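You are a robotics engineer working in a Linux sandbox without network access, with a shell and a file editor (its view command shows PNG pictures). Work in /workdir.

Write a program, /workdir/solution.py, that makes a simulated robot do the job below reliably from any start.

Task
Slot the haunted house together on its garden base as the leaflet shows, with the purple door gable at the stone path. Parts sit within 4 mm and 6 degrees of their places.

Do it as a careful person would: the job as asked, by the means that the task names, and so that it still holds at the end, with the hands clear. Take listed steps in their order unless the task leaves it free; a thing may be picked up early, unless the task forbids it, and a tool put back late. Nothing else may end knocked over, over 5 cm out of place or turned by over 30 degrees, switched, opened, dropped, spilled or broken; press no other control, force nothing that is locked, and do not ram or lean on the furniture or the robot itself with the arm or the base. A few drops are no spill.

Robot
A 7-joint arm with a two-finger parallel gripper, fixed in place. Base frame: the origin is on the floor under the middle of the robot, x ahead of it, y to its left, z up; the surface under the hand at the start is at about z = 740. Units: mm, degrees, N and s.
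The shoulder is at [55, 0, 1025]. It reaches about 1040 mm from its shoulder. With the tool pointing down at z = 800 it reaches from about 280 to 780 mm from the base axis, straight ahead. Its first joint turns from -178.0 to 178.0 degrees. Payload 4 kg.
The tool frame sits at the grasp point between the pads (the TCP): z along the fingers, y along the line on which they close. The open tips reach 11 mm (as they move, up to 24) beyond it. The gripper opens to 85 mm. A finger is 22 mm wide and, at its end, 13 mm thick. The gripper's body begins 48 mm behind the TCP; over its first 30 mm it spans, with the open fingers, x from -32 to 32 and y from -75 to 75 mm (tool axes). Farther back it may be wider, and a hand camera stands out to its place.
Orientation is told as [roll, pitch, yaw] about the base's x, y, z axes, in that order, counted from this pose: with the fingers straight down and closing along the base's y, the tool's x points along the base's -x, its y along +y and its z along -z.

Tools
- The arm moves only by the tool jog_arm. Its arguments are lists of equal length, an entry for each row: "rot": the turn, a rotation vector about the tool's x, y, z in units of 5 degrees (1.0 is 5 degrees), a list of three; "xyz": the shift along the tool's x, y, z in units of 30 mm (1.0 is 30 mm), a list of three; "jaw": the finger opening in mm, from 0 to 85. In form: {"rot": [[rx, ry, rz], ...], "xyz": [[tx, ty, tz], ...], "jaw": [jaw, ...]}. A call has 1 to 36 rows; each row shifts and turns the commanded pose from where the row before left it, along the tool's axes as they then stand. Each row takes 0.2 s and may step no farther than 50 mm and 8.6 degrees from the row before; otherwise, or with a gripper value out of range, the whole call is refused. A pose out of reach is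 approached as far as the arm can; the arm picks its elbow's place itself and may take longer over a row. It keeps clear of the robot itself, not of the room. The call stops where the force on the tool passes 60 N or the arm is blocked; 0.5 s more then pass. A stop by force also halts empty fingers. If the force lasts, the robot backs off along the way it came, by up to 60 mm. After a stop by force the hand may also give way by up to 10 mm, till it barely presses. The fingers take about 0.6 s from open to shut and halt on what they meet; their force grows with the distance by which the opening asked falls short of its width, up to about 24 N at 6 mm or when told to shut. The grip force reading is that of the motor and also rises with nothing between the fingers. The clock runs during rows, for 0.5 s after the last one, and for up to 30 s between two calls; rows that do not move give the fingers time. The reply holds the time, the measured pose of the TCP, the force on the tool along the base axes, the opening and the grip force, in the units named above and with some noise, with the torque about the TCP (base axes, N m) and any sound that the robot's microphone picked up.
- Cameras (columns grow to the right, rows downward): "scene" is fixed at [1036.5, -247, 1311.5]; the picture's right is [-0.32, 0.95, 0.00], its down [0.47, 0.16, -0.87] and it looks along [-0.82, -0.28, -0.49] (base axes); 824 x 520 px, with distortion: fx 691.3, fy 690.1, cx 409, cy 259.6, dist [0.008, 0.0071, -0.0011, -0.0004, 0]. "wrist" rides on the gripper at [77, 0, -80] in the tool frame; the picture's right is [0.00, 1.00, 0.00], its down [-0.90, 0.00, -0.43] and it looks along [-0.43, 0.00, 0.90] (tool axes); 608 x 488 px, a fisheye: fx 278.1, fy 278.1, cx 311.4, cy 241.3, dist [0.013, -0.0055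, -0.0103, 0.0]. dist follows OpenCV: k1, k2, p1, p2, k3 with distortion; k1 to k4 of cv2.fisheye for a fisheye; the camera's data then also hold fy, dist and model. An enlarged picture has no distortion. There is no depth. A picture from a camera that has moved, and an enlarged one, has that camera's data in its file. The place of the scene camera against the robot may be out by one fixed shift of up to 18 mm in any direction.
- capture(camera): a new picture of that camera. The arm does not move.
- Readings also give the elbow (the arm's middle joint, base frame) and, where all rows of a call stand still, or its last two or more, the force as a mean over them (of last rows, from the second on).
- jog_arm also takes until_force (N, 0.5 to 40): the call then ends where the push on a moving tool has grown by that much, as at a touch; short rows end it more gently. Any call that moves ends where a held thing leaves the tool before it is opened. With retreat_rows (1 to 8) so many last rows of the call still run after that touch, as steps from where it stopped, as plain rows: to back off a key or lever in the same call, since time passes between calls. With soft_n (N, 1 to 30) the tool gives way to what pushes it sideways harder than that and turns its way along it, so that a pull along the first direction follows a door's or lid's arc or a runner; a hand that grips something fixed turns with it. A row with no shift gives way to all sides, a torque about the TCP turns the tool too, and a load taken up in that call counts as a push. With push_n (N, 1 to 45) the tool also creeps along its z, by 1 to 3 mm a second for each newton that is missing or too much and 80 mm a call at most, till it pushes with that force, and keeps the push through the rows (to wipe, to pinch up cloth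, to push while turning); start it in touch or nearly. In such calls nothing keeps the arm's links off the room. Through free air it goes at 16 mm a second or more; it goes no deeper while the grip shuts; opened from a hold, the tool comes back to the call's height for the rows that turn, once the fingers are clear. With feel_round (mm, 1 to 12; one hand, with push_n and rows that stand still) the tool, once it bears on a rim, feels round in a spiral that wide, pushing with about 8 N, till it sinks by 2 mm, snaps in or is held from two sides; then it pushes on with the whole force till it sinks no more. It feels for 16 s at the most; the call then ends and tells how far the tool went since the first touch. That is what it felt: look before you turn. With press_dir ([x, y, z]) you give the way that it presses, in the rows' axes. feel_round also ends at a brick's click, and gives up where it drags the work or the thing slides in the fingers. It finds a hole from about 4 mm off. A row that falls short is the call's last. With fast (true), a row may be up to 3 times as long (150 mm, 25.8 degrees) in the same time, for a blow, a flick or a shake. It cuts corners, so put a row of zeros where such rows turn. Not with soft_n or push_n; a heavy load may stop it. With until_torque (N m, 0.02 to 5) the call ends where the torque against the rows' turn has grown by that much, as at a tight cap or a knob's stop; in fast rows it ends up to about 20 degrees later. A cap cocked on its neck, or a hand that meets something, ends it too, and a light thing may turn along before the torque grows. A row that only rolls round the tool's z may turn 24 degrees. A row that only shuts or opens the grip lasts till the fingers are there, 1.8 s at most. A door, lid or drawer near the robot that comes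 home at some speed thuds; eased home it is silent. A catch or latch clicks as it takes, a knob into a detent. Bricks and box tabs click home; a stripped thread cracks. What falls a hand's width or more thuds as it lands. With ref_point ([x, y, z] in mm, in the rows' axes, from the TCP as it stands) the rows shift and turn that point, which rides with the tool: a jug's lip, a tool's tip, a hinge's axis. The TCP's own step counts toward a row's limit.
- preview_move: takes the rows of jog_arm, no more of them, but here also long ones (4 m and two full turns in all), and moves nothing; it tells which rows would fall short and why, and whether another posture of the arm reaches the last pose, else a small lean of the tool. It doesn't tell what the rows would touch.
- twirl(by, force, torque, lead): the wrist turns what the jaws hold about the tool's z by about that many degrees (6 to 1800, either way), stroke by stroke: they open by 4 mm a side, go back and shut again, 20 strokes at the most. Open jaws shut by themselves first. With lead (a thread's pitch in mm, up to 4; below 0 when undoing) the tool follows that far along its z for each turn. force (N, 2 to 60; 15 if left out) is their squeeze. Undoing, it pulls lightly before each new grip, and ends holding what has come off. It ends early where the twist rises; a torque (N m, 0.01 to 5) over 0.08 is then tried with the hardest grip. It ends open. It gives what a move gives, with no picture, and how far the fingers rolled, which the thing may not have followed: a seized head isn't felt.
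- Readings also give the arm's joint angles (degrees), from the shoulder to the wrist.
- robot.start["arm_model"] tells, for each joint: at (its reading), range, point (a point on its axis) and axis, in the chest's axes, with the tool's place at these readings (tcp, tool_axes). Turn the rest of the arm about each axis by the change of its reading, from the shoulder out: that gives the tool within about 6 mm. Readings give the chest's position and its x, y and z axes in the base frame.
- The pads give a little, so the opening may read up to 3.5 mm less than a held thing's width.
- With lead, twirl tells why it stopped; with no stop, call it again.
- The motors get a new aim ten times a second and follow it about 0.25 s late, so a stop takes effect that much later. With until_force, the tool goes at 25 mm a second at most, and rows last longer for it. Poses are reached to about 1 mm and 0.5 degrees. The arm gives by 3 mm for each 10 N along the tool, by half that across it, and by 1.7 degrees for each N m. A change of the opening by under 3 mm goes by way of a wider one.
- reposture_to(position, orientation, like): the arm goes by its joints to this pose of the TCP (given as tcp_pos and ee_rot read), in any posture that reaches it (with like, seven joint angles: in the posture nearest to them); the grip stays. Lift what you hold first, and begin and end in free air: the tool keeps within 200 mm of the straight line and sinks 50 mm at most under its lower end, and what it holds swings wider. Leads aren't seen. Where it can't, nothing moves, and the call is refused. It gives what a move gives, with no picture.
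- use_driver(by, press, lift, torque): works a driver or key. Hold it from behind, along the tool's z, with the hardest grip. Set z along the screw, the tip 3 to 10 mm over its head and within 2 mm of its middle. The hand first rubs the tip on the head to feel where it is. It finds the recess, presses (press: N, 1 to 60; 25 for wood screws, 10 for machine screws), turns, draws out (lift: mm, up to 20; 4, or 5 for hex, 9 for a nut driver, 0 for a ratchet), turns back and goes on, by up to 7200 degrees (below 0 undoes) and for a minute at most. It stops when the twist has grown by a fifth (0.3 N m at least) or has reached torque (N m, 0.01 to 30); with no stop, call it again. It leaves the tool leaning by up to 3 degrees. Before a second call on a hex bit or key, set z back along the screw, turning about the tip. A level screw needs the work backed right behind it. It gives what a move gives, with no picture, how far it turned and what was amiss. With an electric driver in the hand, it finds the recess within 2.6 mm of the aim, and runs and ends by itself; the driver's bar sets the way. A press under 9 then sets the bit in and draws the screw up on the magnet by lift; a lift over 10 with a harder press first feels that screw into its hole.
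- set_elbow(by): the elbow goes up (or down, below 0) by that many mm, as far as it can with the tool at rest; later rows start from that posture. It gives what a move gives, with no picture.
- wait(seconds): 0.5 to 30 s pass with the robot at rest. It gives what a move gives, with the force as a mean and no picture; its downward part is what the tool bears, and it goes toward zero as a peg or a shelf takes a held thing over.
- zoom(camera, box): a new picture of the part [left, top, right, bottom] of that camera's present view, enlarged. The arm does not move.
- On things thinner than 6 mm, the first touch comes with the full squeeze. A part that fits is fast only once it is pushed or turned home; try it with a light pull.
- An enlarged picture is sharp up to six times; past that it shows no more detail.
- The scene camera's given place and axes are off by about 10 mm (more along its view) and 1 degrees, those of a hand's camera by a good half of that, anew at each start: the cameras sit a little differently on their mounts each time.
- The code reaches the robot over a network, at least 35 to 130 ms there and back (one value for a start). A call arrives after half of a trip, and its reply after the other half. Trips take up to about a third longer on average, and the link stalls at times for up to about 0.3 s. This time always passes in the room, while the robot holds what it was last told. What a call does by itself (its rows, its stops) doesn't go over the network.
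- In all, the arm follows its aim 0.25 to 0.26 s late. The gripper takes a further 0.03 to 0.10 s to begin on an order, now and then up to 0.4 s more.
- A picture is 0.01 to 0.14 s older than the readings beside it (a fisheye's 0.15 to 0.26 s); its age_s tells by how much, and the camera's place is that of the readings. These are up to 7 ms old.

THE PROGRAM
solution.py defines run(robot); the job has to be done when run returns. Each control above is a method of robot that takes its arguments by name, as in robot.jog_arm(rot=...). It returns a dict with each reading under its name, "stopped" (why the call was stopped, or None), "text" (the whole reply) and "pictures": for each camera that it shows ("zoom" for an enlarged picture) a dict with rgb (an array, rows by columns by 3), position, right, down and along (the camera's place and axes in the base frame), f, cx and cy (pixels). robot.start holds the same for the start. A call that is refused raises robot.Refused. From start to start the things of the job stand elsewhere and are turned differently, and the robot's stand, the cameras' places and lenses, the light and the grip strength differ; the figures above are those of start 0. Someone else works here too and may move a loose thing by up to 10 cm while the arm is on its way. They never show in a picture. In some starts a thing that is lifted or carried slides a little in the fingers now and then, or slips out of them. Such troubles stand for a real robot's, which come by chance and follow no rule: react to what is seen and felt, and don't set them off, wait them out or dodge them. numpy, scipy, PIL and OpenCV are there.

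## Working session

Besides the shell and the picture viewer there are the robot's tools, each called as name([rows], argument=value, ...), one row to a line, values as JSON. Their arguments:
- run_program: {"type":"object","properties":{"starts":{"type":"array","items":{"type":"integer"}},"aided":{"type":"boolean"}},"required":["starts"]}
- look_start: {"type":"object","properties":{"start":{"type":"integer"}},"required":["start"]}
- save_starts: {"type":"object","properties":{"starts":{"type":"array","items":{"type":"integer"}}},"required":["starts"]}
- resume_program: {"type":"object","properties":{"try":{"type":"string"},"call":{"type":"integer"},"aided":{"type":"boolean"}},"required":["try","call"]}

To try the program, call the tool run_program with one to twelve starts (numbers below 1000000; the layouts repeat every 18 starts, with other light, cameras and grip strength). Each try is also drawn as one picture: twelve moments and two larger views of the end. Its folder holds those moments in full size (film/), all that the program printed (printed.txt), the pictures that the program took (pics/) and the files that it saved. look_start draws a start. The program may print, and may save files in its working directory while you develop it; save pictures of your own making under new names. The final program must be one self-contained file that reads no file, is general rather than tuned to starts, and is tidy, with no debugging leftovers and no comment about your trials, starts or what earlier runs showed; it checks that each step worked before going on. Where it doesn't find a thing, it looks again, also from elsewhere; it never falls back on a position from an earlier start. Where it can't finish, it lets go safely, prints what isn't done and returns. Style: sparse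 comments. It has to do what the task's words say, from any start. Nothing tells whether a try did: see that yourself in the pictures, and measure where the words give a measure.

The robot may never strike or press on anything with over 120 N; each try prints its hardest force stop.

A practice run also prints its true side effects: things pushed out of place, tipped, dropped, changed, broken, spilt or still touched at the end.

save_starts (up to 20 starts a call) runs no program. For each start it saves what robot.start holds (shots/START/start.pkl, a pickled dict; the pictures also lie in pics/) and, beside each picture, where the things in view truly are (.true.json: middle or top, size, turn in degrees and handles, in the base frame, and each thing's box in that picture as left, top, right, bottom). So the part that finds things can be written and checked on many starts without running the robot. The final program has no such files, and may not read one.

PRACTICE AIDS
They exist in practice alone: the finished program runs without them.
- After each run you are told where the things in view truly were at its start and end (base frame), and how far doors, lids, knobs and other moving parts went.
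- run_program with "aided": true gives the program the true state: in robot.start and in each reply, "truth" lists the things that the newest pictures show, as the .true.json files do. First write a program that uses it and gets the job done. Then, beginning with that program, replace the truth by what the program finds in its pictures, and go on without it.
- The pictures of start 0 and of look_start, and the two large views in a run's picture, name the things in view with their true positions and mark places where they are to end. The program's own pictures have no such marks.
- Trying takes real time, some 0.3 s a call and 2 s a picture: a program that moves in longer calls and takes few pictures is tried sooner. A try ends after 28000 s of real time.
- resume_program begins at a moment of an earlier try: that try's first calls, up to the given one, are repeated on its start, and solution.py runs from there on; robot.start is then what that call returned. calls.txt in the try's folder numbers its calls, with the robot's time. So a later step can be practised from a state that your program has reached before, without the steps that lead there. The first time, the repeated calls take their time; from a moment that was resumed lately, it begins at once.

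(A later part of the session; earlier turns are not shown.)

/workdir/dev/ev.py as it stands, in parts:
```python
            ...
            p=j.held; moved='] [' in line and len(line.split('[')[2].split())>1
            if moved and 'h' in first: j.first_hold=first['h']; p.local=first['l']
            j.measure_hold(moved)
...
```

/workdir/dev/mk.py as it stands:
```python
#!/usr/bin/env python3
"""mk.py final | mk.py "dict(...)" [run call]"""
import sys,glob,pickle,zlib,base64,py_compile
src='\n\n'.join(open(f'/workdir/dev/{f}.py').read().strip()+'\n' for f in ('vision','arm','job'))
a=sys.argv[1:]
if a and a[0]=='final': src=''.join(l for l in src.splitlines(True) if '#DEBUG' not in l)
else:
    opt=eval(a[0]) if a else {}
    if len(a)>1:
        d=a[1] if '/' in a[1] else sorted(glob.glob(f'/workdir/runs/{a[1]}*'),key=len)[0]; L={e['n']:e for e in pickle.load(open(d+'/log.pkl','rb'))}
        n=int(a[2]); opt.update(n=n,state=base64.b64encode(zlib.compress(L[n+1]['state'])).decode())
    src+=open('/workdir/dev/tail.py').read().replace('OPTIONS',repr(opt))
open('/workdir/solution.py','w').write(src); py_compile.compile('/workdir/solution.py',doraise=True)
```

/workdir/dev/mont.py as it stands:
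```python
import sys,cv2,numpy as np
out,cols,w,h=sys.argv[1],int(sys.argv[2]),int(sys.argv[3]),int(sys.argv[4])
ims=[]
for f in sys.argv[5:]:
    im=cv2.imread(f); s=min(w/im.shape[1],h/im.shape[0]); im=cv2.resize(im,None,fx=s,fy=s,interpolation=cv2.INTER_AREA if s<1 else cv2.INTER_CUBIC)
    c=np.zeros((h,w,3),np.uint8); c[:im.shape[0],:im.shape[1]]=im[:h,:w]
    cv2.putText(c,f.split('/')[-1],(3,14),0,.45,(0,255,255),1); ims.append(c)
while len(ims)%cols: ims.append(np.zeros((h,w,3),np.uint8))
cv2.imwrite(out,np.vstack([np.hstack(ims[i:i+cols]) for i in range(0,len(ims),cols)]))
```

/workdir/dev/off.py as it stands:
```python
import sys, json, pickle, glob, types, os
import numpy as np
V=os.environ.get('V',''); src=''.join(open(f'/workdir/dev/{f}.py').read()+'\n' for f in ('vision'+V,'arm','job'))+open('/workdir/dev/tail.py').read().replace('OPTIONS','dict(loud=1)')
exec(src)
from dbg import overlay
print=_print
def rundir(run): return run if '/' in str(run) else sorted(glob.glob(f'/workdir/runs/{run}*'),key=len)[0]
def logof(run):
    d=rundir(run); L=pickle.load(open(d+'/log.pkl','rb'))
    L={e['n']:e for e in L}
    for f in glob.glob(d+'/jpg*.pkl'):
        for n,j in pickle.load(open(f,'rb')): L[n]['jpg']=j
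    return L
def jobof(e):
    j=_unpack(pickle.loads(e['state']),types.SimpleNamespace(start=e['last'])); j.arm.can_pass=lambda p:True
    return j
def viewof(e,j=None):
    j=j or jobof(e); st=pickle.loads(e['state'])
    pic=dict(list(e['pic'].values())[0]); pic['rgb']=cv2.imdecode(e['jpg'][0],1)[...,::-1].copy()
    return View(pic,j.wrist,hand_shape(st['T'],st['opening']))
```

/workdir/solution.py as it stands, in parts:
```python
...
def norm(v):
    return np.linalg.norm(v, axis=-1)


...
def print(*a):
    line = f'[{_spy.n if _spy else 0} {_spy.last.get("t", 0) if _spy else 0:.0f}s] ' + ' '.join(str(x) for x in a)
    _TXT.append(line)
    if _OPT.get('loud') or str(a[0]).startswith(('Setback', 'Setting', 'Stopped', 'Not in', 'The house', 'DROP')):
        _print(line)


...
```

```bash
cd /workdir; sed -i '6,7d' dev/h1.py; sed -n 1,8p dev/h1.py; export OMP_NUM_THREADS=1; (timeout 560 python3 dev/ev.py hold runs/019_start109 runs/019_start111 runs/019_start113 runs/019_start114 > /tmp/a.txt 2>&1 &) ; timeout 560 python3 dev/ev.py hold runs/019_start115 runs/019_start119 runs/019_start121 > /tmp/b.txt 2>&1; sleep 20; cat /tmp/a.txt /tmp/b.txt
```

```text
"""h1.py run.. | run n : hunt offline"""
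import sys,time; sys.path.insert(0,'/workdir/dev')
from off import *
import off
off.print=lambda *a:None
NAME=dict(tree='bare tree',side='house side',roof='house roof')
RES=[]
def case(L,ns):
runs/019_start115 60 window gable True [-0.3 -0.1 -1.7]
runs/019_start115 64 window gable True [-0.8 -0.6 -1.5]
runs/019_start115 84 door gable True [ 0.4 -0.1 -2.2]
runs/019_start115 90 door gable True [-0.1  0.6 -1.6]
runs/019_start115 409 tree True [ 3.2 49.9 18.4]
runs/019_start115 411 tree True [ 2.7 50.4 18.7]
runs/019_start115 416 tree True [ 1.7 50.3 18.5]
runs/019_start115 422 tree True [ 1.2 49.6 18.5]
runs/019_start115 425 tree True [ 1.  50.1 18. ]
runs/019_start115 431 tree True [ 0.8 50.3 18.8]
runs/019_start115 24 mean [ 0.    0.58 12.51  4.13] sd [ 0.    0.89 21.71  8.31]
runs/019_start119 35 window gable True [-0.1 -0.7  2.2]
runs/019_start119 41 window gable True [ 0.1 -0.3  2.3]
runs/019_start119 62 door gable True [ 0.6 -0.3  1.6]
runs/019_start119 68 door gable True [ 0.6 -0.4  1.6]
runs/019_start119 141 side True [-53.9  31.2   0.5]
runs/019_start119 143 side True [-54.3  30.8  -0.3]
runs/019_start119 148 side True [-53.1  30.4  -0.6]
runs/019_start119 154 side True [-53.4  31.1  -0. ]
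runs/019_start119 281 ghost True [ -5.4  27.9 -24.9]
runs/019_start119 283 ghost True [ -4.7  27.9 -24.3]
runs/019_start119 288 ghost True [ -3.   28.1 -25.8]
runs/019_start119 295 ghost True [ -2.4  28.5 -24.7]
runs/019_start119 298 ghost True [ -2.2  28.5 -25.2]
runs/019_start119 304 ghost True [ -2.5  28.2 -25.4]
runs/019_start119 36 mean [ 0.   -6.48  8.02 -4.  ] sd [ 0.   16.75 13.19  9.45]
runs/019_start121 59 window gable True [-0.3  0.5 -2. ]
runs/019_start121 65 window gable True [ 0.6 -0.1 -2.2]
runs/019_start121 80 door gable True [-0.1 -0.6 -2.4]
runs/019_start121 85 door gable True [ 0.5 -0.5 -2.2]
runs/019_start121 159 side True [-55.3  32.4  -0.5]
runs/019_start121 161 side True [-55.3  32.6   0. ]
runs/019_start121 166 side True [-55.3  31.8  -0.3]
runs/019_start121 173 side True [-55.9  32.8  -0.2]
runs/019_start121 34 mean [ 0.   -6.56  3.72 -0.7 ] sd [ 0.   17.85 10.46  0.64]
```

```bash
cd /workdir; cat /tmp/a.txt; grep -A1 "^\[141 \|^\[281 " runs/019_start119/dbg.txt | cut -c1-200; grep -A1 "^\[409 " runs/019_start115/dbg.txt | cut -c1-200; sed -i "s/if moved and 'h' in first:/if moved and 'h' in first and j.grasp.way==FACES:/" dev/ev.py
```

```text
[141 256s]   hold 0.91 [0.9  0.91 0.91 0.91 0.69 0.5 ] [ 0.41  0.26  2.05 -0.39 -0.14 -0.18]
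[141 256s]      truth: est-true [ 0.  -0.3  1. ] tilt est/true 50.4 50 
[143 258s]   hold 0.93 [0.92 0.93 0.93 0.93 0.92 0.92] [ 0.13 -0.15 -0.16  0.11  0.01  0.11]
--
[281 512s]   hold 0.29 [0.14 0.27 0.29 0.19 0.18] [ 0.13  0.13  2.77  0.07 -0.08 -0.04]
[281 512s]      truth: est-true [-0.7 -3.5  3.2] tilt est/true 50.2 56 <<<<<
[283 514s]   hold 0.55 [0.39 0.28 0.55 0.44 0.24 0.36] [-0.04  0.65 -0.17  0.35 -0.01 -0.21]
[409 934s]   hold 0.39 [0.19 0.35 0.39 0.27 0.39] [-0.05 -0.06 -7.03 -0.06 -0.07  0.07]
[409 934s]      truth: est-true [ 0.  -3.1 -5.7] tilt est/true 50.1 53 <<<<<
[411 936s]   hold 0.54 [0.44 0.54 0.4 ] [ 0.02 -0.46  5.05 -0.52  0.17  0.11]
```

```bash
cd /workdir; export OMP_NUM_THREADS=1; sed -n '/^\[27[0-9] /,/^\[310 /p' runs/019_start119/dbg.txt | cut -c1-200; sed -n '/^\[40[0-9] /,/^\[440 /p' runs/019_start115/dbg.txt | cut -c1-200; cat /tmp/a.txt
```

```text
[272 484s] inspect ghost 0.85 [ 257.3 -557.5  758. ] [[-0.0, 0.0, 1.0], [0.24, 0.97, -0.0]]
[272 484s]      truth: est-true [ 0.1 -0.   0.4] tilt est/true 90.2 90 
[273 484s]     preview every row is in reach
[273 484s] plan ghost cost 54 stage 2>0 on base way 2 4 at [ 0. 71.] tilt 50 0 stretch 393 615 twist 54 83
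[276 506s]   at grip False [-0.12  1.48  0.95  0.2   0.05  0.26] [0.2, 1.3, -0.3]
[278 508s]   pinch 7.8 29.5 [-0.6, 0.1, 2.3]
[278 508s]      truth: est-true [-0.2 -4.   7.7] tilt est/true 90.2 83 <<<<<
[280 512s]   grip 4.1 26.2 [0.1, 0.5, -0.4]
[281 512s]   hold 0.29 [0.14 0.27 0.29 0.19 0.18] [ 0.13  0.13  2.77  0.07 -0.08 -0.04]
[281 512s]      truth: est-true [-0.7 -3.5  3.2] tilt est/true 50.2 56 <<<<<
[283 514s]   hold 0.55 [0.39 0.28 0.55 0.44 0.24 0.36] [-0.04  0.65 -0.17  0.35 -0.01 -0.21]
[283 514s]      truth: est-true [-0.1 -1.8  3. ] tilt est/true 50.5 56 <<<<<
[285 520s]   relocate base 0.89 [ 0.2  -0.57  0.    0.    0.    0.01]
[287 528s]   relocate base 0.64 [-0.06  0.05  0.    0.    0.   -0.05]
[288 528s]   hold 0.61 [0.44 0.38 0.6  0.61 0.36 0.34] [ 0.13 -0.64 -0.84 -0.28  0.03  0.17]
[288 528s]      truth: est-true [-1.4 -1.   2.3] tilt est/true 0.2 1 <<<<<
[292 533s]   entry [-0.04 -0.39 14.72] [-0.17  0.02 -0.14]
[293 534s]   down True [ 0.63  0.25 13.82] [0.4, 0.9, 0.3]
[294 534s]   relocate base 0.87 [ 0.22 -0.44  0.    0.    0.    0.13]
[295 534s]   hold 0.77 [0.46 0.45 0.77 0.73 0.42 0.42] [-0.05 -0.29 -0.18  0.41 -0.02  0.02]
[295 534s]      truth: est-true [-0.3 -0.3  2.4] tilt est/true 0.1 1 <<<<<
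[295 534s]   seated True [ 0.27  0.84 13.64]
[297 537s]   relocate base 0.87 [ 0.05  0.1   0.    0.    0.   -0.  ]
[298 537s]   hold 0.70 [0.42 0.48 0.7  0.7  0.47 0.37] [ 0.05  0.01  0.46 -0.04 -0.03  0.12]
[298 537s]      truth: est-true [-0.7 -0.2  2.9] tilt est/true 0.2 1 <<<<<
[301 540s]   entry [ 0.13  0.48 14.7 ] [ 0.21 -0.03 -0.13]
[302 544s]   down True [ 0.31 -0.5   2.8 ] [0.9, -0.8, -0.2]
[303 544s]   relocate base 0.83 [ 0.44 -0.52  0.    0.    0.    0.06]
[304 544s]   hold 0.80 [0.57 0.41 0.8  0.74 0.54 0.49] [-0.11 -0.02 -0.1  -0.35  0.08 -0.03]
[304 544s]      truth: est-true [-1.2 -0.7  2.5] tilt est/true 0.2 1 <<<<<
[304 544s]   seated True [-0.42 -0.55  2.7 ]
[308 550s]   relocate base 0.91 [ 0.16  0.27  0.    0.    0.   -0.1 ]
[309 550s]   check 0.87 [ 0.19  0.13  0.53  0.02  0.01 -0.01]
[309 550s] plan tree cost 9 stage 1>0 on base way 0 4 at [ 0. 62.] tilt 0 0 stretch 495 688 twist -90 -96
[311 558s]   relocate rack 0.89 [ 0.57 -0.76  0.    0.    0.    0.03]
[313 562s]   relocate rack 0.87 [ 0.06  0.73  0.    0.    0.   -0.03]
[316 567s]   at grip False [-0.97 -0.05  0.14  0.2  -0.1   0.15] [0.9, -0.2, 0.5]
[317 568s]   grip 3.9 26.8 [-1.0, -0.4, 0.6]
[318 568s]   hold 0.66 [0.66] [ 0.31 -0.16  0.05  0.3   0.07  0.02]
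[318 568s]      truth: est-true [ 0.2 -0.3  0.1] tilt est/true 0.1 0 
[320 570s]   hold 0.70 [0.3  0.42 0.7  0.42 0.4  0.3  0.32 0.31 0.25 0.27 0.35 0.35 0.36 0.36 0.21 0.18] [-0.09 -0.03 -0.38 -0.11 -0.12 -0.01]
[320 570s]      truth: est-true [-0.5  0.1 -0.6] tilt est/true 0.0 0 
[322 576s] DROP tree 1 0.42 [ 173. -546.  936.]
[323 578s]     !! 323 heard: thud
[324 579s] Setback: the tree slipped
[334 594s] hunt tree 0.17+0.37 0.22+0.35 0.23+0.35 0.20+0.35 0.25+0.34 0.19+0.34 0.18+0.34 0.20+0.33 0.04+0.37 0.11+0.37
[342 614s] hunt tree 0.28+0.38 0.35+0.36 0.21+0.36 0.24+0.35 0.23+0.34 0.16+0.34 0.22+0.33 0.19+0.33 0.07+0.38 0.15+0.38
[350 630s] inspect tree 0.14 [ 115.2 -556.9  775.5] [[-0.1, -0.85, -0.51], [-0.9, -0.14, 0.4]]
[350 630s]      truth: est-true [-1.1  2.2 -3. ] tilt est/true 66.2 79 <<<<<
[358 646s] hunt tree 0.32+0.37 0.27+0.36 0.32+0.35 0.23+0.35 0.45+0.34 0.17+0.33 0.32+0.33 0.26+0.32 0.15+0.37 0.20+0.37
[366 663s] inspect tree 0.13 [ 113.9 -552.5  767.7] [[-0.08, 0.67, 0.74], [-0.99, -0.01, -0.1]]
[366 663s]      truth: est-true [-8.1 -5.4 -0.7] tilt est/true 95.8 79 <<<<<
[374 673s] inspect tree 0.10 [ 108.7 -558.   775.1] [[0.05, 0.63, 0.77], [-0.97, -0.16, 0.2]]
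[374 673s]      truth: est-true [ 0.4 -3.6  3.6] tilt est/true 78.7 79 <<<<<
[374 673s] DROP gave up tree
[374 673s] Setback: the tree was not found again
[376 678s] The house is together.
[404 928s]   at grip False [-1.29 -1.42  0.87 -0.   -0.18  0.17] [-0.8, 0.9, -0.1]
[406 930s]   pinch 7.3 36.0 [0.5, 1.3, 2.2]
[406 930s]      truth: est-true [-0.5 -4.3  8.9] tilt est/true 89.5 86 <<<<<
[408 934s]   grip 3.8 32.4 [0.6, -0.1, -0.6]
[409 934s]   hold 0.39 [0.19 0.35 0.39 0.27 0.39] [-0.05 -0.06 -7.03 -0.06 -0.07  0.07]
[409 934s]      truth: est-true [ 0.  -3.1 -5.7] tilt est/true 50.1 53 <<<<<
[411 936s]   hold 0.54 [0.44 0.54 0.4 ] [ 0.02 -0.46  5.05 -0.52  0.17  0.11]
[411 936s]      truth: est-true [-0.2 -1.5 -0.1] tilt est/true 50.6 53 <<<<<
[413 944s]   relocate base 0.93 [-0.27  0.72  0.    0.    0.   -0.11]
[415 950s]   relocate base 0.88 [ 0.16 -0.51  0.    0.    0.    0.02]
[416 950s]   hold 0.69 [0.69 0.64 0.44] [-0.02  0.23  0.98  0.22 -0.25 -0.1 ]
[416 950s]      truth: est-true [-0.3 -1.   0.8] tilt est/true 0.3 1 
[419 954s]   entry [-0.31  0.67 14.97] [ 0.06 -0.23  0.28]
[420 956s]   down True [-0.23  0.98 12.07] [-0.2, -0.6, 0.0]
[421 956s]   relocate base 0.88 [0.18 0.07 0.   0.   0.   0.01]
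[422 956s]   hold 0.76 [0.76 0.74 0.56] [-0.05  0.11  0.06 -0.17 -0.14 -0.07]
[422 956s]      truth: est-true [-0.4 -0.4  0.2] tilt est/true 0.2 1 
[422 956s]   seated True [-0.66  1.13 12.13]
[424 958s]   relocate base 0.87 [0.07 0.12 0.   0.   0.   0.01]
[425 958s]   hold 0.69 [0.69 0.67 0.48] [-0.08 -0.09 -0.72  0.13  0.09  0.06]
[425 958s]      truth: est-true [ 0.3 -0.2 -0.2] tilt est/true 0.2 1 
[428 962s]   entry [-0.41  0.3  14.21] [ 0.09 -0.18  0.24]
[429 965s]   down True [-0.6   0.18  0.11] [-0.6, -0.4, 0.0]
[430 965s]   relocate base 0.87 [-0.21  0.11  0.    0.    0.   -0.06]
[431 965s]   hold 0.85 [0.85 0.84 0.61] [-0.01  0.74  0.33 -0.25  0.14 -0.14]
[431 965s]      truth: est-true [-0.3 -0.5  0.5] tilt est/true 0.5 1 
[431 965s]   seated True [-0.12 -0.07  0.45]
[435 971s]   relocate base 0.88 [ 0.15 -0.44  0.    0.    0.    0.05]
[436 971s]   check 0.88 [ 0.34  0.48  0.82  0.27 -0.18  0.05]
[438 978s] The house is together.
```

```bash
cd /workdir; cat /tmp/a.txt | cut -c1-120 | awk '{ if ($0 !~ /True \[ ?-?[0-9]\./) print }' | head -30; python3 dev/mk.py final; wc solution.py; grep -n "TRACE\|hook\|DEBUG" solution.py; python3 -m pyflakes solution.py 2>&1 | head
```

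```text
 1514 10081 78291 solution.py
python3.13: No module named pyflakes
```

run_program(starts=[1000,1001,1002,1003,1004,1005])

```text
start 1000: the program ran to its end; ended at 361 s after 198 calls; force stops 0; side effects: none; picture: runs/020_start1000/film.png
truly, at the start (base frame, mm): garden base middle [189.0, -659.0, 748.0], turned -91.0 degrees; door gable middle [375.0, -615.0, 811.0], turned 151.0 degrees; window gable middle [20.0, -620.0, 811.0], turned -177.0 degrees; bare tree middle [16.0, -545.0, 796.0], turned -177.0 degrees; ghost middle [447.0, -484.0, 778.0], turned 151.0 degrees; house side middle [411.0, -550.0, 779.0], turned 151.0 degrees; house side middle [12.0, -470.0, 779.0], turned -177.0 degrees; house roof middle [209.0, -436.0, 789.0], turned 11.0 degrees; slotted block middle [411.0, -550.0, 748.0], turned 151.0 degrees
truly, at the end (base frame, mm): garden base middle [189.0, -659.0, 748.0], turned -91.0 degrees; door gable middle [169.0, -631.0, 811.0], turned -91.0 degrees; window gable middle [245.0, -632.0, 811.0], turned -91.0 degrees; bare tree middle [217.0, -728.0, 796.0], turned -91.0 degrees; ghost middle [140.0, -718.0, 778.0], turned -90.0 degrees; house side middle [207.0, -590.0, 791.0], turned 179.0 degrees; house side middle [206.0, -674.0, 791.0], turned -1.0 degrees; house roof middle [207.0, -632.0, 860.0], turned -91.0 degrees; slotted block middle [16.0, -546.0, 748.0], turned -177.0 degrees; slotted block middle [411.0, -550.0, 748.0], turned 151.0 degrees
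The house is together.

start 1001: the program ran to its end; ended at 381 s after 229 calls; force stops 0; side effects: none; picture: runs/020_start1001/film.png
truly, at the start (base frame, mm): garden base middle [318.0, -609.0, 748.0], turned -169.0 degrees; door gable middle [510.0, -610.0, 811.0], turned 180.0 degrees; window gable middle [127.0, -556.0, 811.0], turned -173.0 degrees; bare tree middle [118.0, -482.0, 796.0], turned -173.0 degrees; ghost middle [510.0, -460.0, 778.0], turned 180.0 degrees; house side middle [510.0, -535.0, 779.0], turned 180.0 degrees; house side middle [109.0, -407.0, 779.0], turned -173.0 degrees; house roof middle [517.0, -359.0, 789.0], turned -6.0 degrees; slotted block middle [510.0, -535.0, 748.0], turned -180.0 degrees; tea light middle [735.0, -400.0, 759.0], turned 0.0 degrees
truly, at the end (base frame, mm): garden base middle [317.0, -607.0, 748.0], turned -169.0 degrees; door gable middle [341.0, -582.0, 811.0], turned -169.0 degrees; window gable middle [355.0, -657.0, 811.0], turned -169.0 degrees; bare tree middle [256.0, -649.0, 796.0], turned -169.0 degrees; ghost middle [249.0, -571.0, 778.0], turned -169.0 degrees; house side middle [389.0, -612.0, 791.0], turned 101.0 degrees; house side middle [306.0, -627.0, 791.0], turned -79.0 degrees; house roof middle [348.0, -619.0, 860.0], turned 11.0 degrees; slotted block middle [117.0, -482.0, 748.0], turned -173.0 degrees; slotted block middle [510.0, -534.0, 748.0], turned -180.0 degrees
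The house is together.

start 1002: the program ran to its end; ended at 441 s after 248 calls; force stops 0; side effects: none; picture: runs/020_start1002/film.png
truly, at the start (base frame, mm): garden base middle [314.0, -562.0, 748.0], turned -178.0 degrees; door gable middle [564.0, -568.0, 811.0], turned -160.0 degrees; window gable middle [116.0, -576.0, 811.0], turned 175.0 degrees; bare tree middle [123.0, -501.0, 796.0], turned 175.0 degrees; ghost middle [514.0, -427.0, 778.0], turned -160.0 degrees; house side middle [539.0, -498.0, 779.0], turned -160.0 degrees; house side middle [129.0, -427.0, 779.0], turned 175.0 degrees; house roof middle [286.0, -397.0, 789.0], turned -170.0 degrees; tea light middle [735.0, -400.0, 759.0], turned 0.0 degrees; slotted block middle [539.0, -498.0, 748.0], turned -160.0 degrees; tea light middle [805.0, -400.0, 759.0], turned 0.0 degrees
truly, at the end (base frame, mm): garden base middle [314.0, -562.0, 748.0], turned -178.0 degrees; door gable middle [341.0, -541.0, 811.0], turned -178.0 degrees; window gable middle [344.0, -617.0, 811.0], turned -178.0 degrees; bare tree middle [247.0, -595.0, 796.0], turned -178.0 degrees; ghost middle [251.0, -516.0, 778.0], turned -178.0 degrees; house side middle [301.0, -581.0, 791.0], turned 92.0 degrees; house side middle [384.0, -577.0, 791.0], turned 92.0 degrees; house roof middle [343.0, -580.0, 860.0], turned -178.0 degrees; slotted block middle [123.0, -501.0, 748.0], turned 175.0 degrees; slotted block middle [537.0, -494.0, 748.0], turned -161.0 degrees; leaflet middle [261.0, -811.0, 873.0], turned -177.0 degrees
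Setback: the arm was stopped in row 11: the held thing left the tool; the commanded pose is now the measured one
The house is together.

start 1003: the program ran to its end; ended at 454 s after 260 calls; force stops 0; side effects: none; picture: runs/020_start1003/film.png
truly, at the start (base frame, mm): garden base middle [224.0, -608.0, 748.0], turned 174.0 degrees; door gable middle [425.0, -582.0, 811.0], turned 175.0 degrees; window gable middle [7.0, -584.0, 811.0], turned 177.0 degrees; bare tree middle [11.0, -509.0, 796.0], turned 177.0 degrees; ghost middle [439.0, -433.0, 778.0], turned 175.0 degrees; house side middle [432.0, -508.0, 779.0], turned 175.0 degrees; house side middle [15.0, -434.0, 779.0], turned 177.0 degrees; house roof middle [199.0, -409.0, 789.0], turned -82.0 degrees; slotted block middle [11.0, -509.0, 748.0], turned 177.0 degrees
truly, at the end (base frame, mm): garden base middle [224.0, -608.0, 748.0], turned 174.0 degrees; door gable middle [254.0, -591.0, 811.0], turned 173.0 degrees; window gable middle [245.0, -667.0, 811.0], turned 173.0 degrees; bare tree middle [153.0, -630.0, 796.0], turned 174.0 degrees; ghost middle [170.0, -553.0, 778.0], turned 174.0 degrees; house side middle [208.0, -624.0, 791.0], turned 84.0 degrees; house side middle [291.0, -634.0, 791.0], turned -96.0 degrees; house roof middle [249.0, -629.0, 860.0], turned -6.0 degrees; slotted block middle [11.0, -510.0, 748.0], turned 177.0 degrees; slotted block middle [432.0, -508.0, 748.0], turned 175.0 degrees; leaflet middle [181.0, -843.0, 873.0], turned 171.0 degrees
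Setback: the ghost slid in the fingers
Setback: the arm was stopped in row 25: the held thing left the tool; the commanded pose is now the measured one
The house is together.

start 1004: the program ran to its end; ended at 377 s after 210 calls; force stops 0; side effects: none; picture: runs/020_start1004/film.png
truly, at the start (base frame, mm): garden base middle [321.0, -604.0, 748.0], turned 97.0 degrees; door gable middle [536.0, -565.0, 811.0], turned 172.0 degrees; window gable middle [119.0, -618.0, 811.0], turned 179.0 degrees; bare tree middle [120.0, -543.0, 796.0], turned 179.0 degrees; ghost middle [557.0, -416.0, 778.0], turned 172.0 degrees; house side middle [546.0, -491.0, 779.0], turned 172.0 degrees; house side middle [122.0, -468.0, 779.0], turned 179.0 degrees; house roof middle [364.0, -399.0, 789.0], turned -74.0 degrees; short leg middle [-204.0, -631.0, 775.0], turned 0.0 degrees; slotted block middle [120.0, -543.0, 748.0], turned 179.0 degrees; short leg middle [-204.0, -677.0, 775.0], turned 0.0 degrees; long leg middle [-196.0, -723.0, 777.0], turned 0.0 degrees; leg block middle [-200.0, -700.0, 751.0], turned 180.0 degrees; long leg middle [-196.0, -769.0, 777.0], turned 0.0 degrees
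truly, at the end (base frame, mm): garden base middle [314.0, -580.0, 748.0], turned 98.0 degrees; door gable middle [338.0, -605.0, 811.0], turned 98.0 degrees; window gable middle [262.0, -616.0, 811.0], turned 98.0 degrees; bare tree middle [275.0, -517.0, 796.0], turned 98.0 degrees; ghost middle [353.0, -514.0, 778.0], turned 98.0 degrees; house side middle [294.0, -569.0, 791.0], turned -172.0 degrees; house side middle [305.0, -652.0, 791.0], turned -172.0 degrees; house roof middle [300.0, -611.0, 860.0], turned -82.0 degrees; slotted block middle [120.0, -541.0, 748.0], turned 179.0 degrees; slotted block middle [546.0, -491.0, 748.0], turned 172.0 degrees
The house is together.

start 1005: the program ran to its end; ended at 432 s after 236 calls; force stops 0; side effects: none; picture: runs/020_start1005/film.png
truly, at the start (base frame, mm): garden base middle [262.0, -656.0, 748.0], turned -168.0 degrees; door gable middle [522.0, -638.0, 811.0], turned -161.0 degrees; window gable middle [50.0, -631.0, 811.0], turned 178.0 degrees; bare tree middle [53.0, -557.0, 796.0], turned 178.0 degrees; ghost middle [473.0, -496.0, 778.0], turned -161.0 degrees; house side middle [498.0, -567.0, 779.0], turned -161.0 degrees; house side middle [56.0, -482.0, 779.0], turned 178.0 degrees; house roof middle [242.0, -446.0, 789.0], turned -19.0 degrees; short leg middle [-254.0, -681.0, 775.0], turned 0.0 degrees; slotted block middle [53.0, -557.0, 748.0], turned 178.0 degrees; short leg middle [-254.0, -727.0, 775.0], turned 0.0 degrees
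truly, at the end (base frame, mm): garden base middle [259.0, -629.0, 748.0], turned -169.0 degrees; door gable middle [283.0, -604.0, 811.0], turned -170.0 degrees; window gable middle [297.0, -679.0, 811.0], turned -170.0 degrees; bare tree middle [198.0, -671.0, 796.0], turned -170.0 degrees; ghost middle [191.0, -593.0, 778.0], turned -170.0 degrees; house side middle [248.0, -649.0, 791.0], turned 100.0 degrees; house side middle [331.0, -634.0, 791.0], turned 100.0 degrees; house roof middle [290.0, -641.0, 860.0], turned 10.0 degrees; slotted block middle [53.0, -557.0, 748.0], turned 177.0 degrees; slotted block middle [482.0, -538.0, 748.0], turned -163.0 degrees
The house is together.
```

```bash
cd /workdir; ls runs/020_start1003; cat runs/020_start1003/printed.txt | cut -c1-300; tail -5 runs/020_start1003/calls.txt
```

```text
calls.txt
film
film.png
pics
printed.txt
solution.py
Setback: the ghost slid in the fingers
Setback: the arm was stopped in row 25: the held thing left the tool; the commanded pose is now the measured one
The house is together.
256 446.4 s jog_arm
257 446.5 s zoom
258 447.0 s zoom
259 448.6 s jog_arm
260 454.2 s jog_arm
```

View /workdir/runs/020_start1003/film.png

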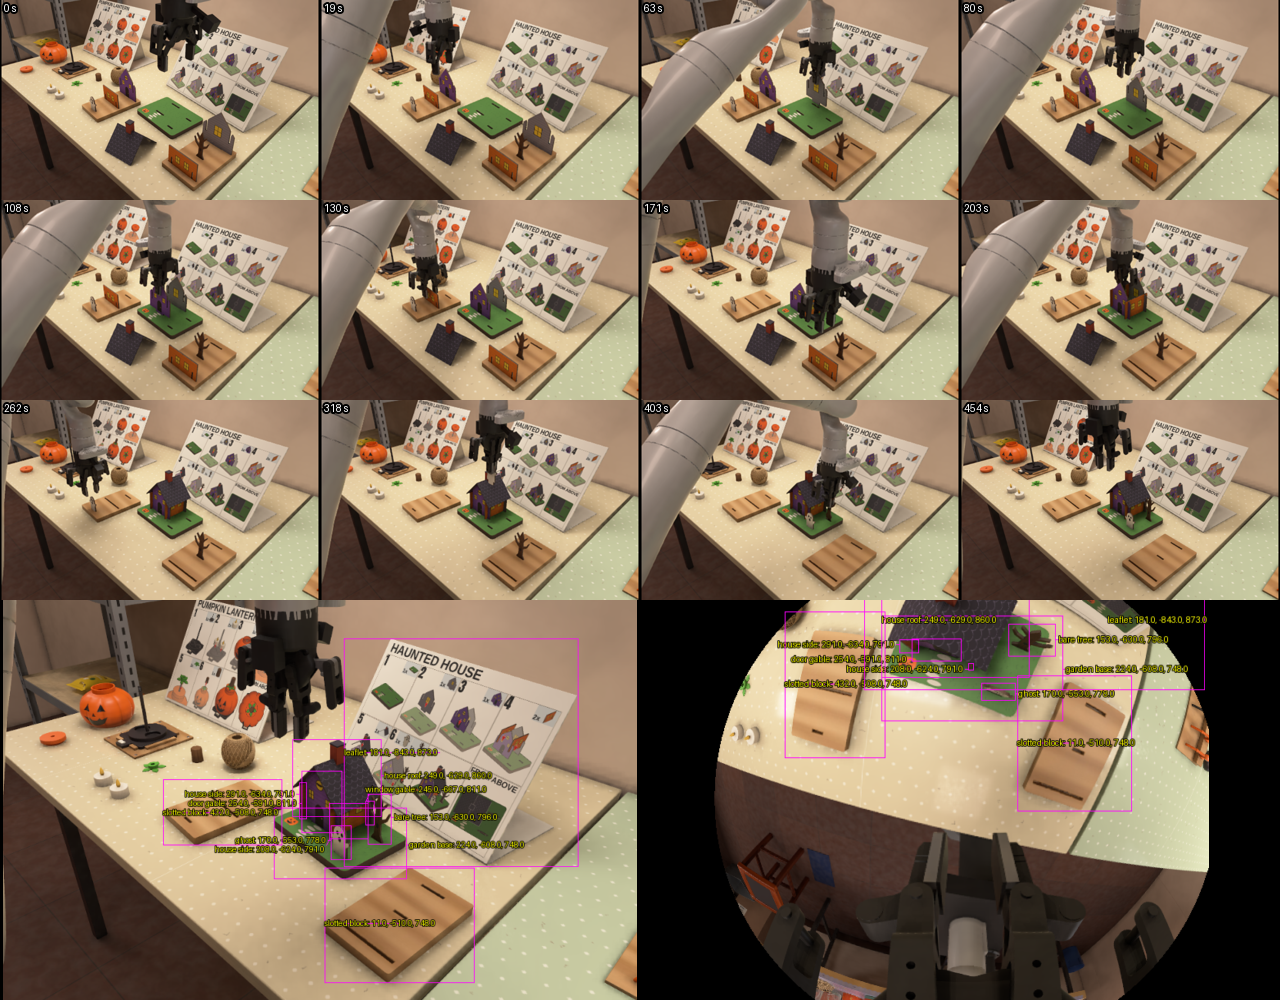

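```bash
cd /workdir; cat > dev/chk.py <<'E'
"""chk.py < lines 'start | base x y z yaw | door ... ' as pasted from the truth printout"""
import sys,re,numpy as np
SEAT={'window gable':[(-28,56,811)],'door gable':[(-28,-20,811)],'ghost':[(60,-48,778)],'bare tree':[(68,30,796)],'house roof':[(-28,18,860)],'house side':[(-70,18,791),(14,18,791)]}
for line in sys.stdin:
    if not line.strip(): continue
    items=[(m[1].strip(),np.array(eval(m[2])),float(m[3])) for m in re.finditer(r'([a-z ]+) middle (\[[^\]]*\]), turned (-?[\d.]+)',line)]
    _,b,a=[i for i in items if i[0]=='garden base'][0]; c,s=np.cos(np.radians(a)),np.sin(np.radians(a)); worst=(0,''); wa=0; n=0
    for k,p,y in items:
        if k in SEAT:
            d=p-b; q=np.array([c*d[0]+s*d[1],-s*d[0]+c*d[1],p[2]]); e=min(np.linalg.norm(q-t) for t in SEAT[k]); n+=1
            per=180 if k in('house side','house roof') else 360
            da=abs((y-a-(90 if k=='house side' else 0)+per/2)%per-per/2); worst=max(worst,(e,k)); wa=max(wa,da)
    print(line.split()[0],n,'parts; worst',round(worst[0],1),'mm',worst[1],wa,'deg')
E
python3 dev/chk.py <<'E'
1000 : garden base middle [189.0, -659.0, 748.0], turned -91.0 degrees; door gable middle [169.0, -631.0, 811.0], turned -91.0 degrees; window gable middle [245.0, -632.0, 811.0], turned -91.0 degrees; bare tree middle [217.0, -728.0, 796.0], turned -91.0 degrees; ghost middle [140.0, -718.0, 778.0], turned -90.0 degrees; house side middle [207.0, -590.0, 791.0], turned 179.0 degrees; house side middle [206.0, -674.0, 791.0], turned -1.0 degrees; house roof middle [207.0, -632.0, 860.0], turned -91.0 degrees
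1001 : garden base middle [317.0, -607.0, 748.0], turned -169.0 degrees; door gable middle [341.0, -582.0, 811.0], turned -169.0 degrees; window gable middle [355.0, -657.0, 811.0], turned -169.0 degrees; bare tree middle [256.0, -649.0, 796.0], turned -169.0 degrees; ghost middle [249.0, -571.0, 778.0], turned -169.0 degrees; house side middle [389.0, -612.0, 791.0], turned 101.0 degrees; house side middle [306.0, -627.0, 791.0], turned -79.0 degrees; house roof middle [348.0, -619.0, 860.0], turned 11.0 degrees
1002 : garden base middle [314.0, -562.0, 748.0], turned -178.0 degrees; door gable middle [341.0, -541.0, 811.0], turned -178.0 degrees; window gable middle [344.0, -617.0, 811.0], turned -178.0 degrees; bare tree middle [247.0, -595.0, 796.0], turned -178.0 degrees; ghost middle [251.0, -516.0, 778.0], turned -178.0 degrees; house side middle [301.0, -581.0, 791.0], turned 92.0 degrees; house side middle [384.0, -577.0, 791.0], turned 92.0 degrees; house roof middle [343.0, -580.0, 860.0], turned -178.0 degrees
1003 : garden base middle [224.0, -608.0, 748.0], turned 174.0 degrees; door gable middle [254.0, -591.0, 811.0], turned 173.0 degrees; window gable middle [245.0, -667.0, 811.0], turned 173.0 degrees; bare tree middle [153.0, -630.0, 796.0], turned 174.0 degrees; ghost middle [170.0, -553.0, 778.0], turned 174.0 degrees; house side middle [208.0, -624.0, 791.0], turned 84.0 degrees; house side middle [291.0, -634.0, 791.0], turned -96.0 degrees; house roof middle [249.0, -629.0, 860.0], turned -6.0 degrees
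1004 : garden base middle [314.0, -580.0, 748.0], turned 98.0 degrees; door gable middle [338.0, -605.0, 811.0], turned 98.0 degrees; window gable middle [262.0, -616.0, 811.0], turned 98.0 degrees; bare tree middle [275.0, -517.0, 796.0], turned 98.0 degrees; ghost middle [353.0, -514.0, 778.0], turned 98.0 degrees; house side middle [294.0, -569.0, 791.0], turned -172.0 degrees; house side middle [305.0, -652.0, 791.0], turned -172.0 degrees; house roof middle [300.0, -611.0, 860.0], turned -82.0 degrees
1005 : garden base middle [259.0, -629.0, 748.0], turned -169.0 degrees; door gable middle [283.0, -604.0, 811.0], turned -170.0 degrees; window gable middle [297.0, -679.0, 811.0], turned -170.0 degrees; bare tree middle [198.0, -671.0, 796.0], turned -170.0 degrees; ghost middle [191.0, -593.0, 778.0], turned -170.0 degrees; house side middle [248.0, -649.0, 791.0], turned 100.0 degrees; house side middle [331.0, -634.0, 791.0], turned 100.0 degrees; house roof middle [290.0, -641.0, 860.0], turned 10.0 degrees
E
cp solution.py dev/final_v1.py
```

```text
1000 7 parts; worst 1.4 mm house side 1.0 deg
1001 7 parts; worst 0.8 mm house side 0 deg
1002 7 parts; worst 1.4 mm ghost 0 deg
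1003 7 parts; worst 1.2 mm ghost 1.0 deg
1004 7 parts; worst 0.9 mm house side 0 deg
1005 7 parts; worst 0.8 mm house side 1.0 deg
```

```bash
cd /workdir; python3 dev/mk.py "dict()"; du -sh runs; df -h /workdir | tail -1
```

```text
1.4G	runs
/dev/vda        252G  2.9G   79G   4% /
```

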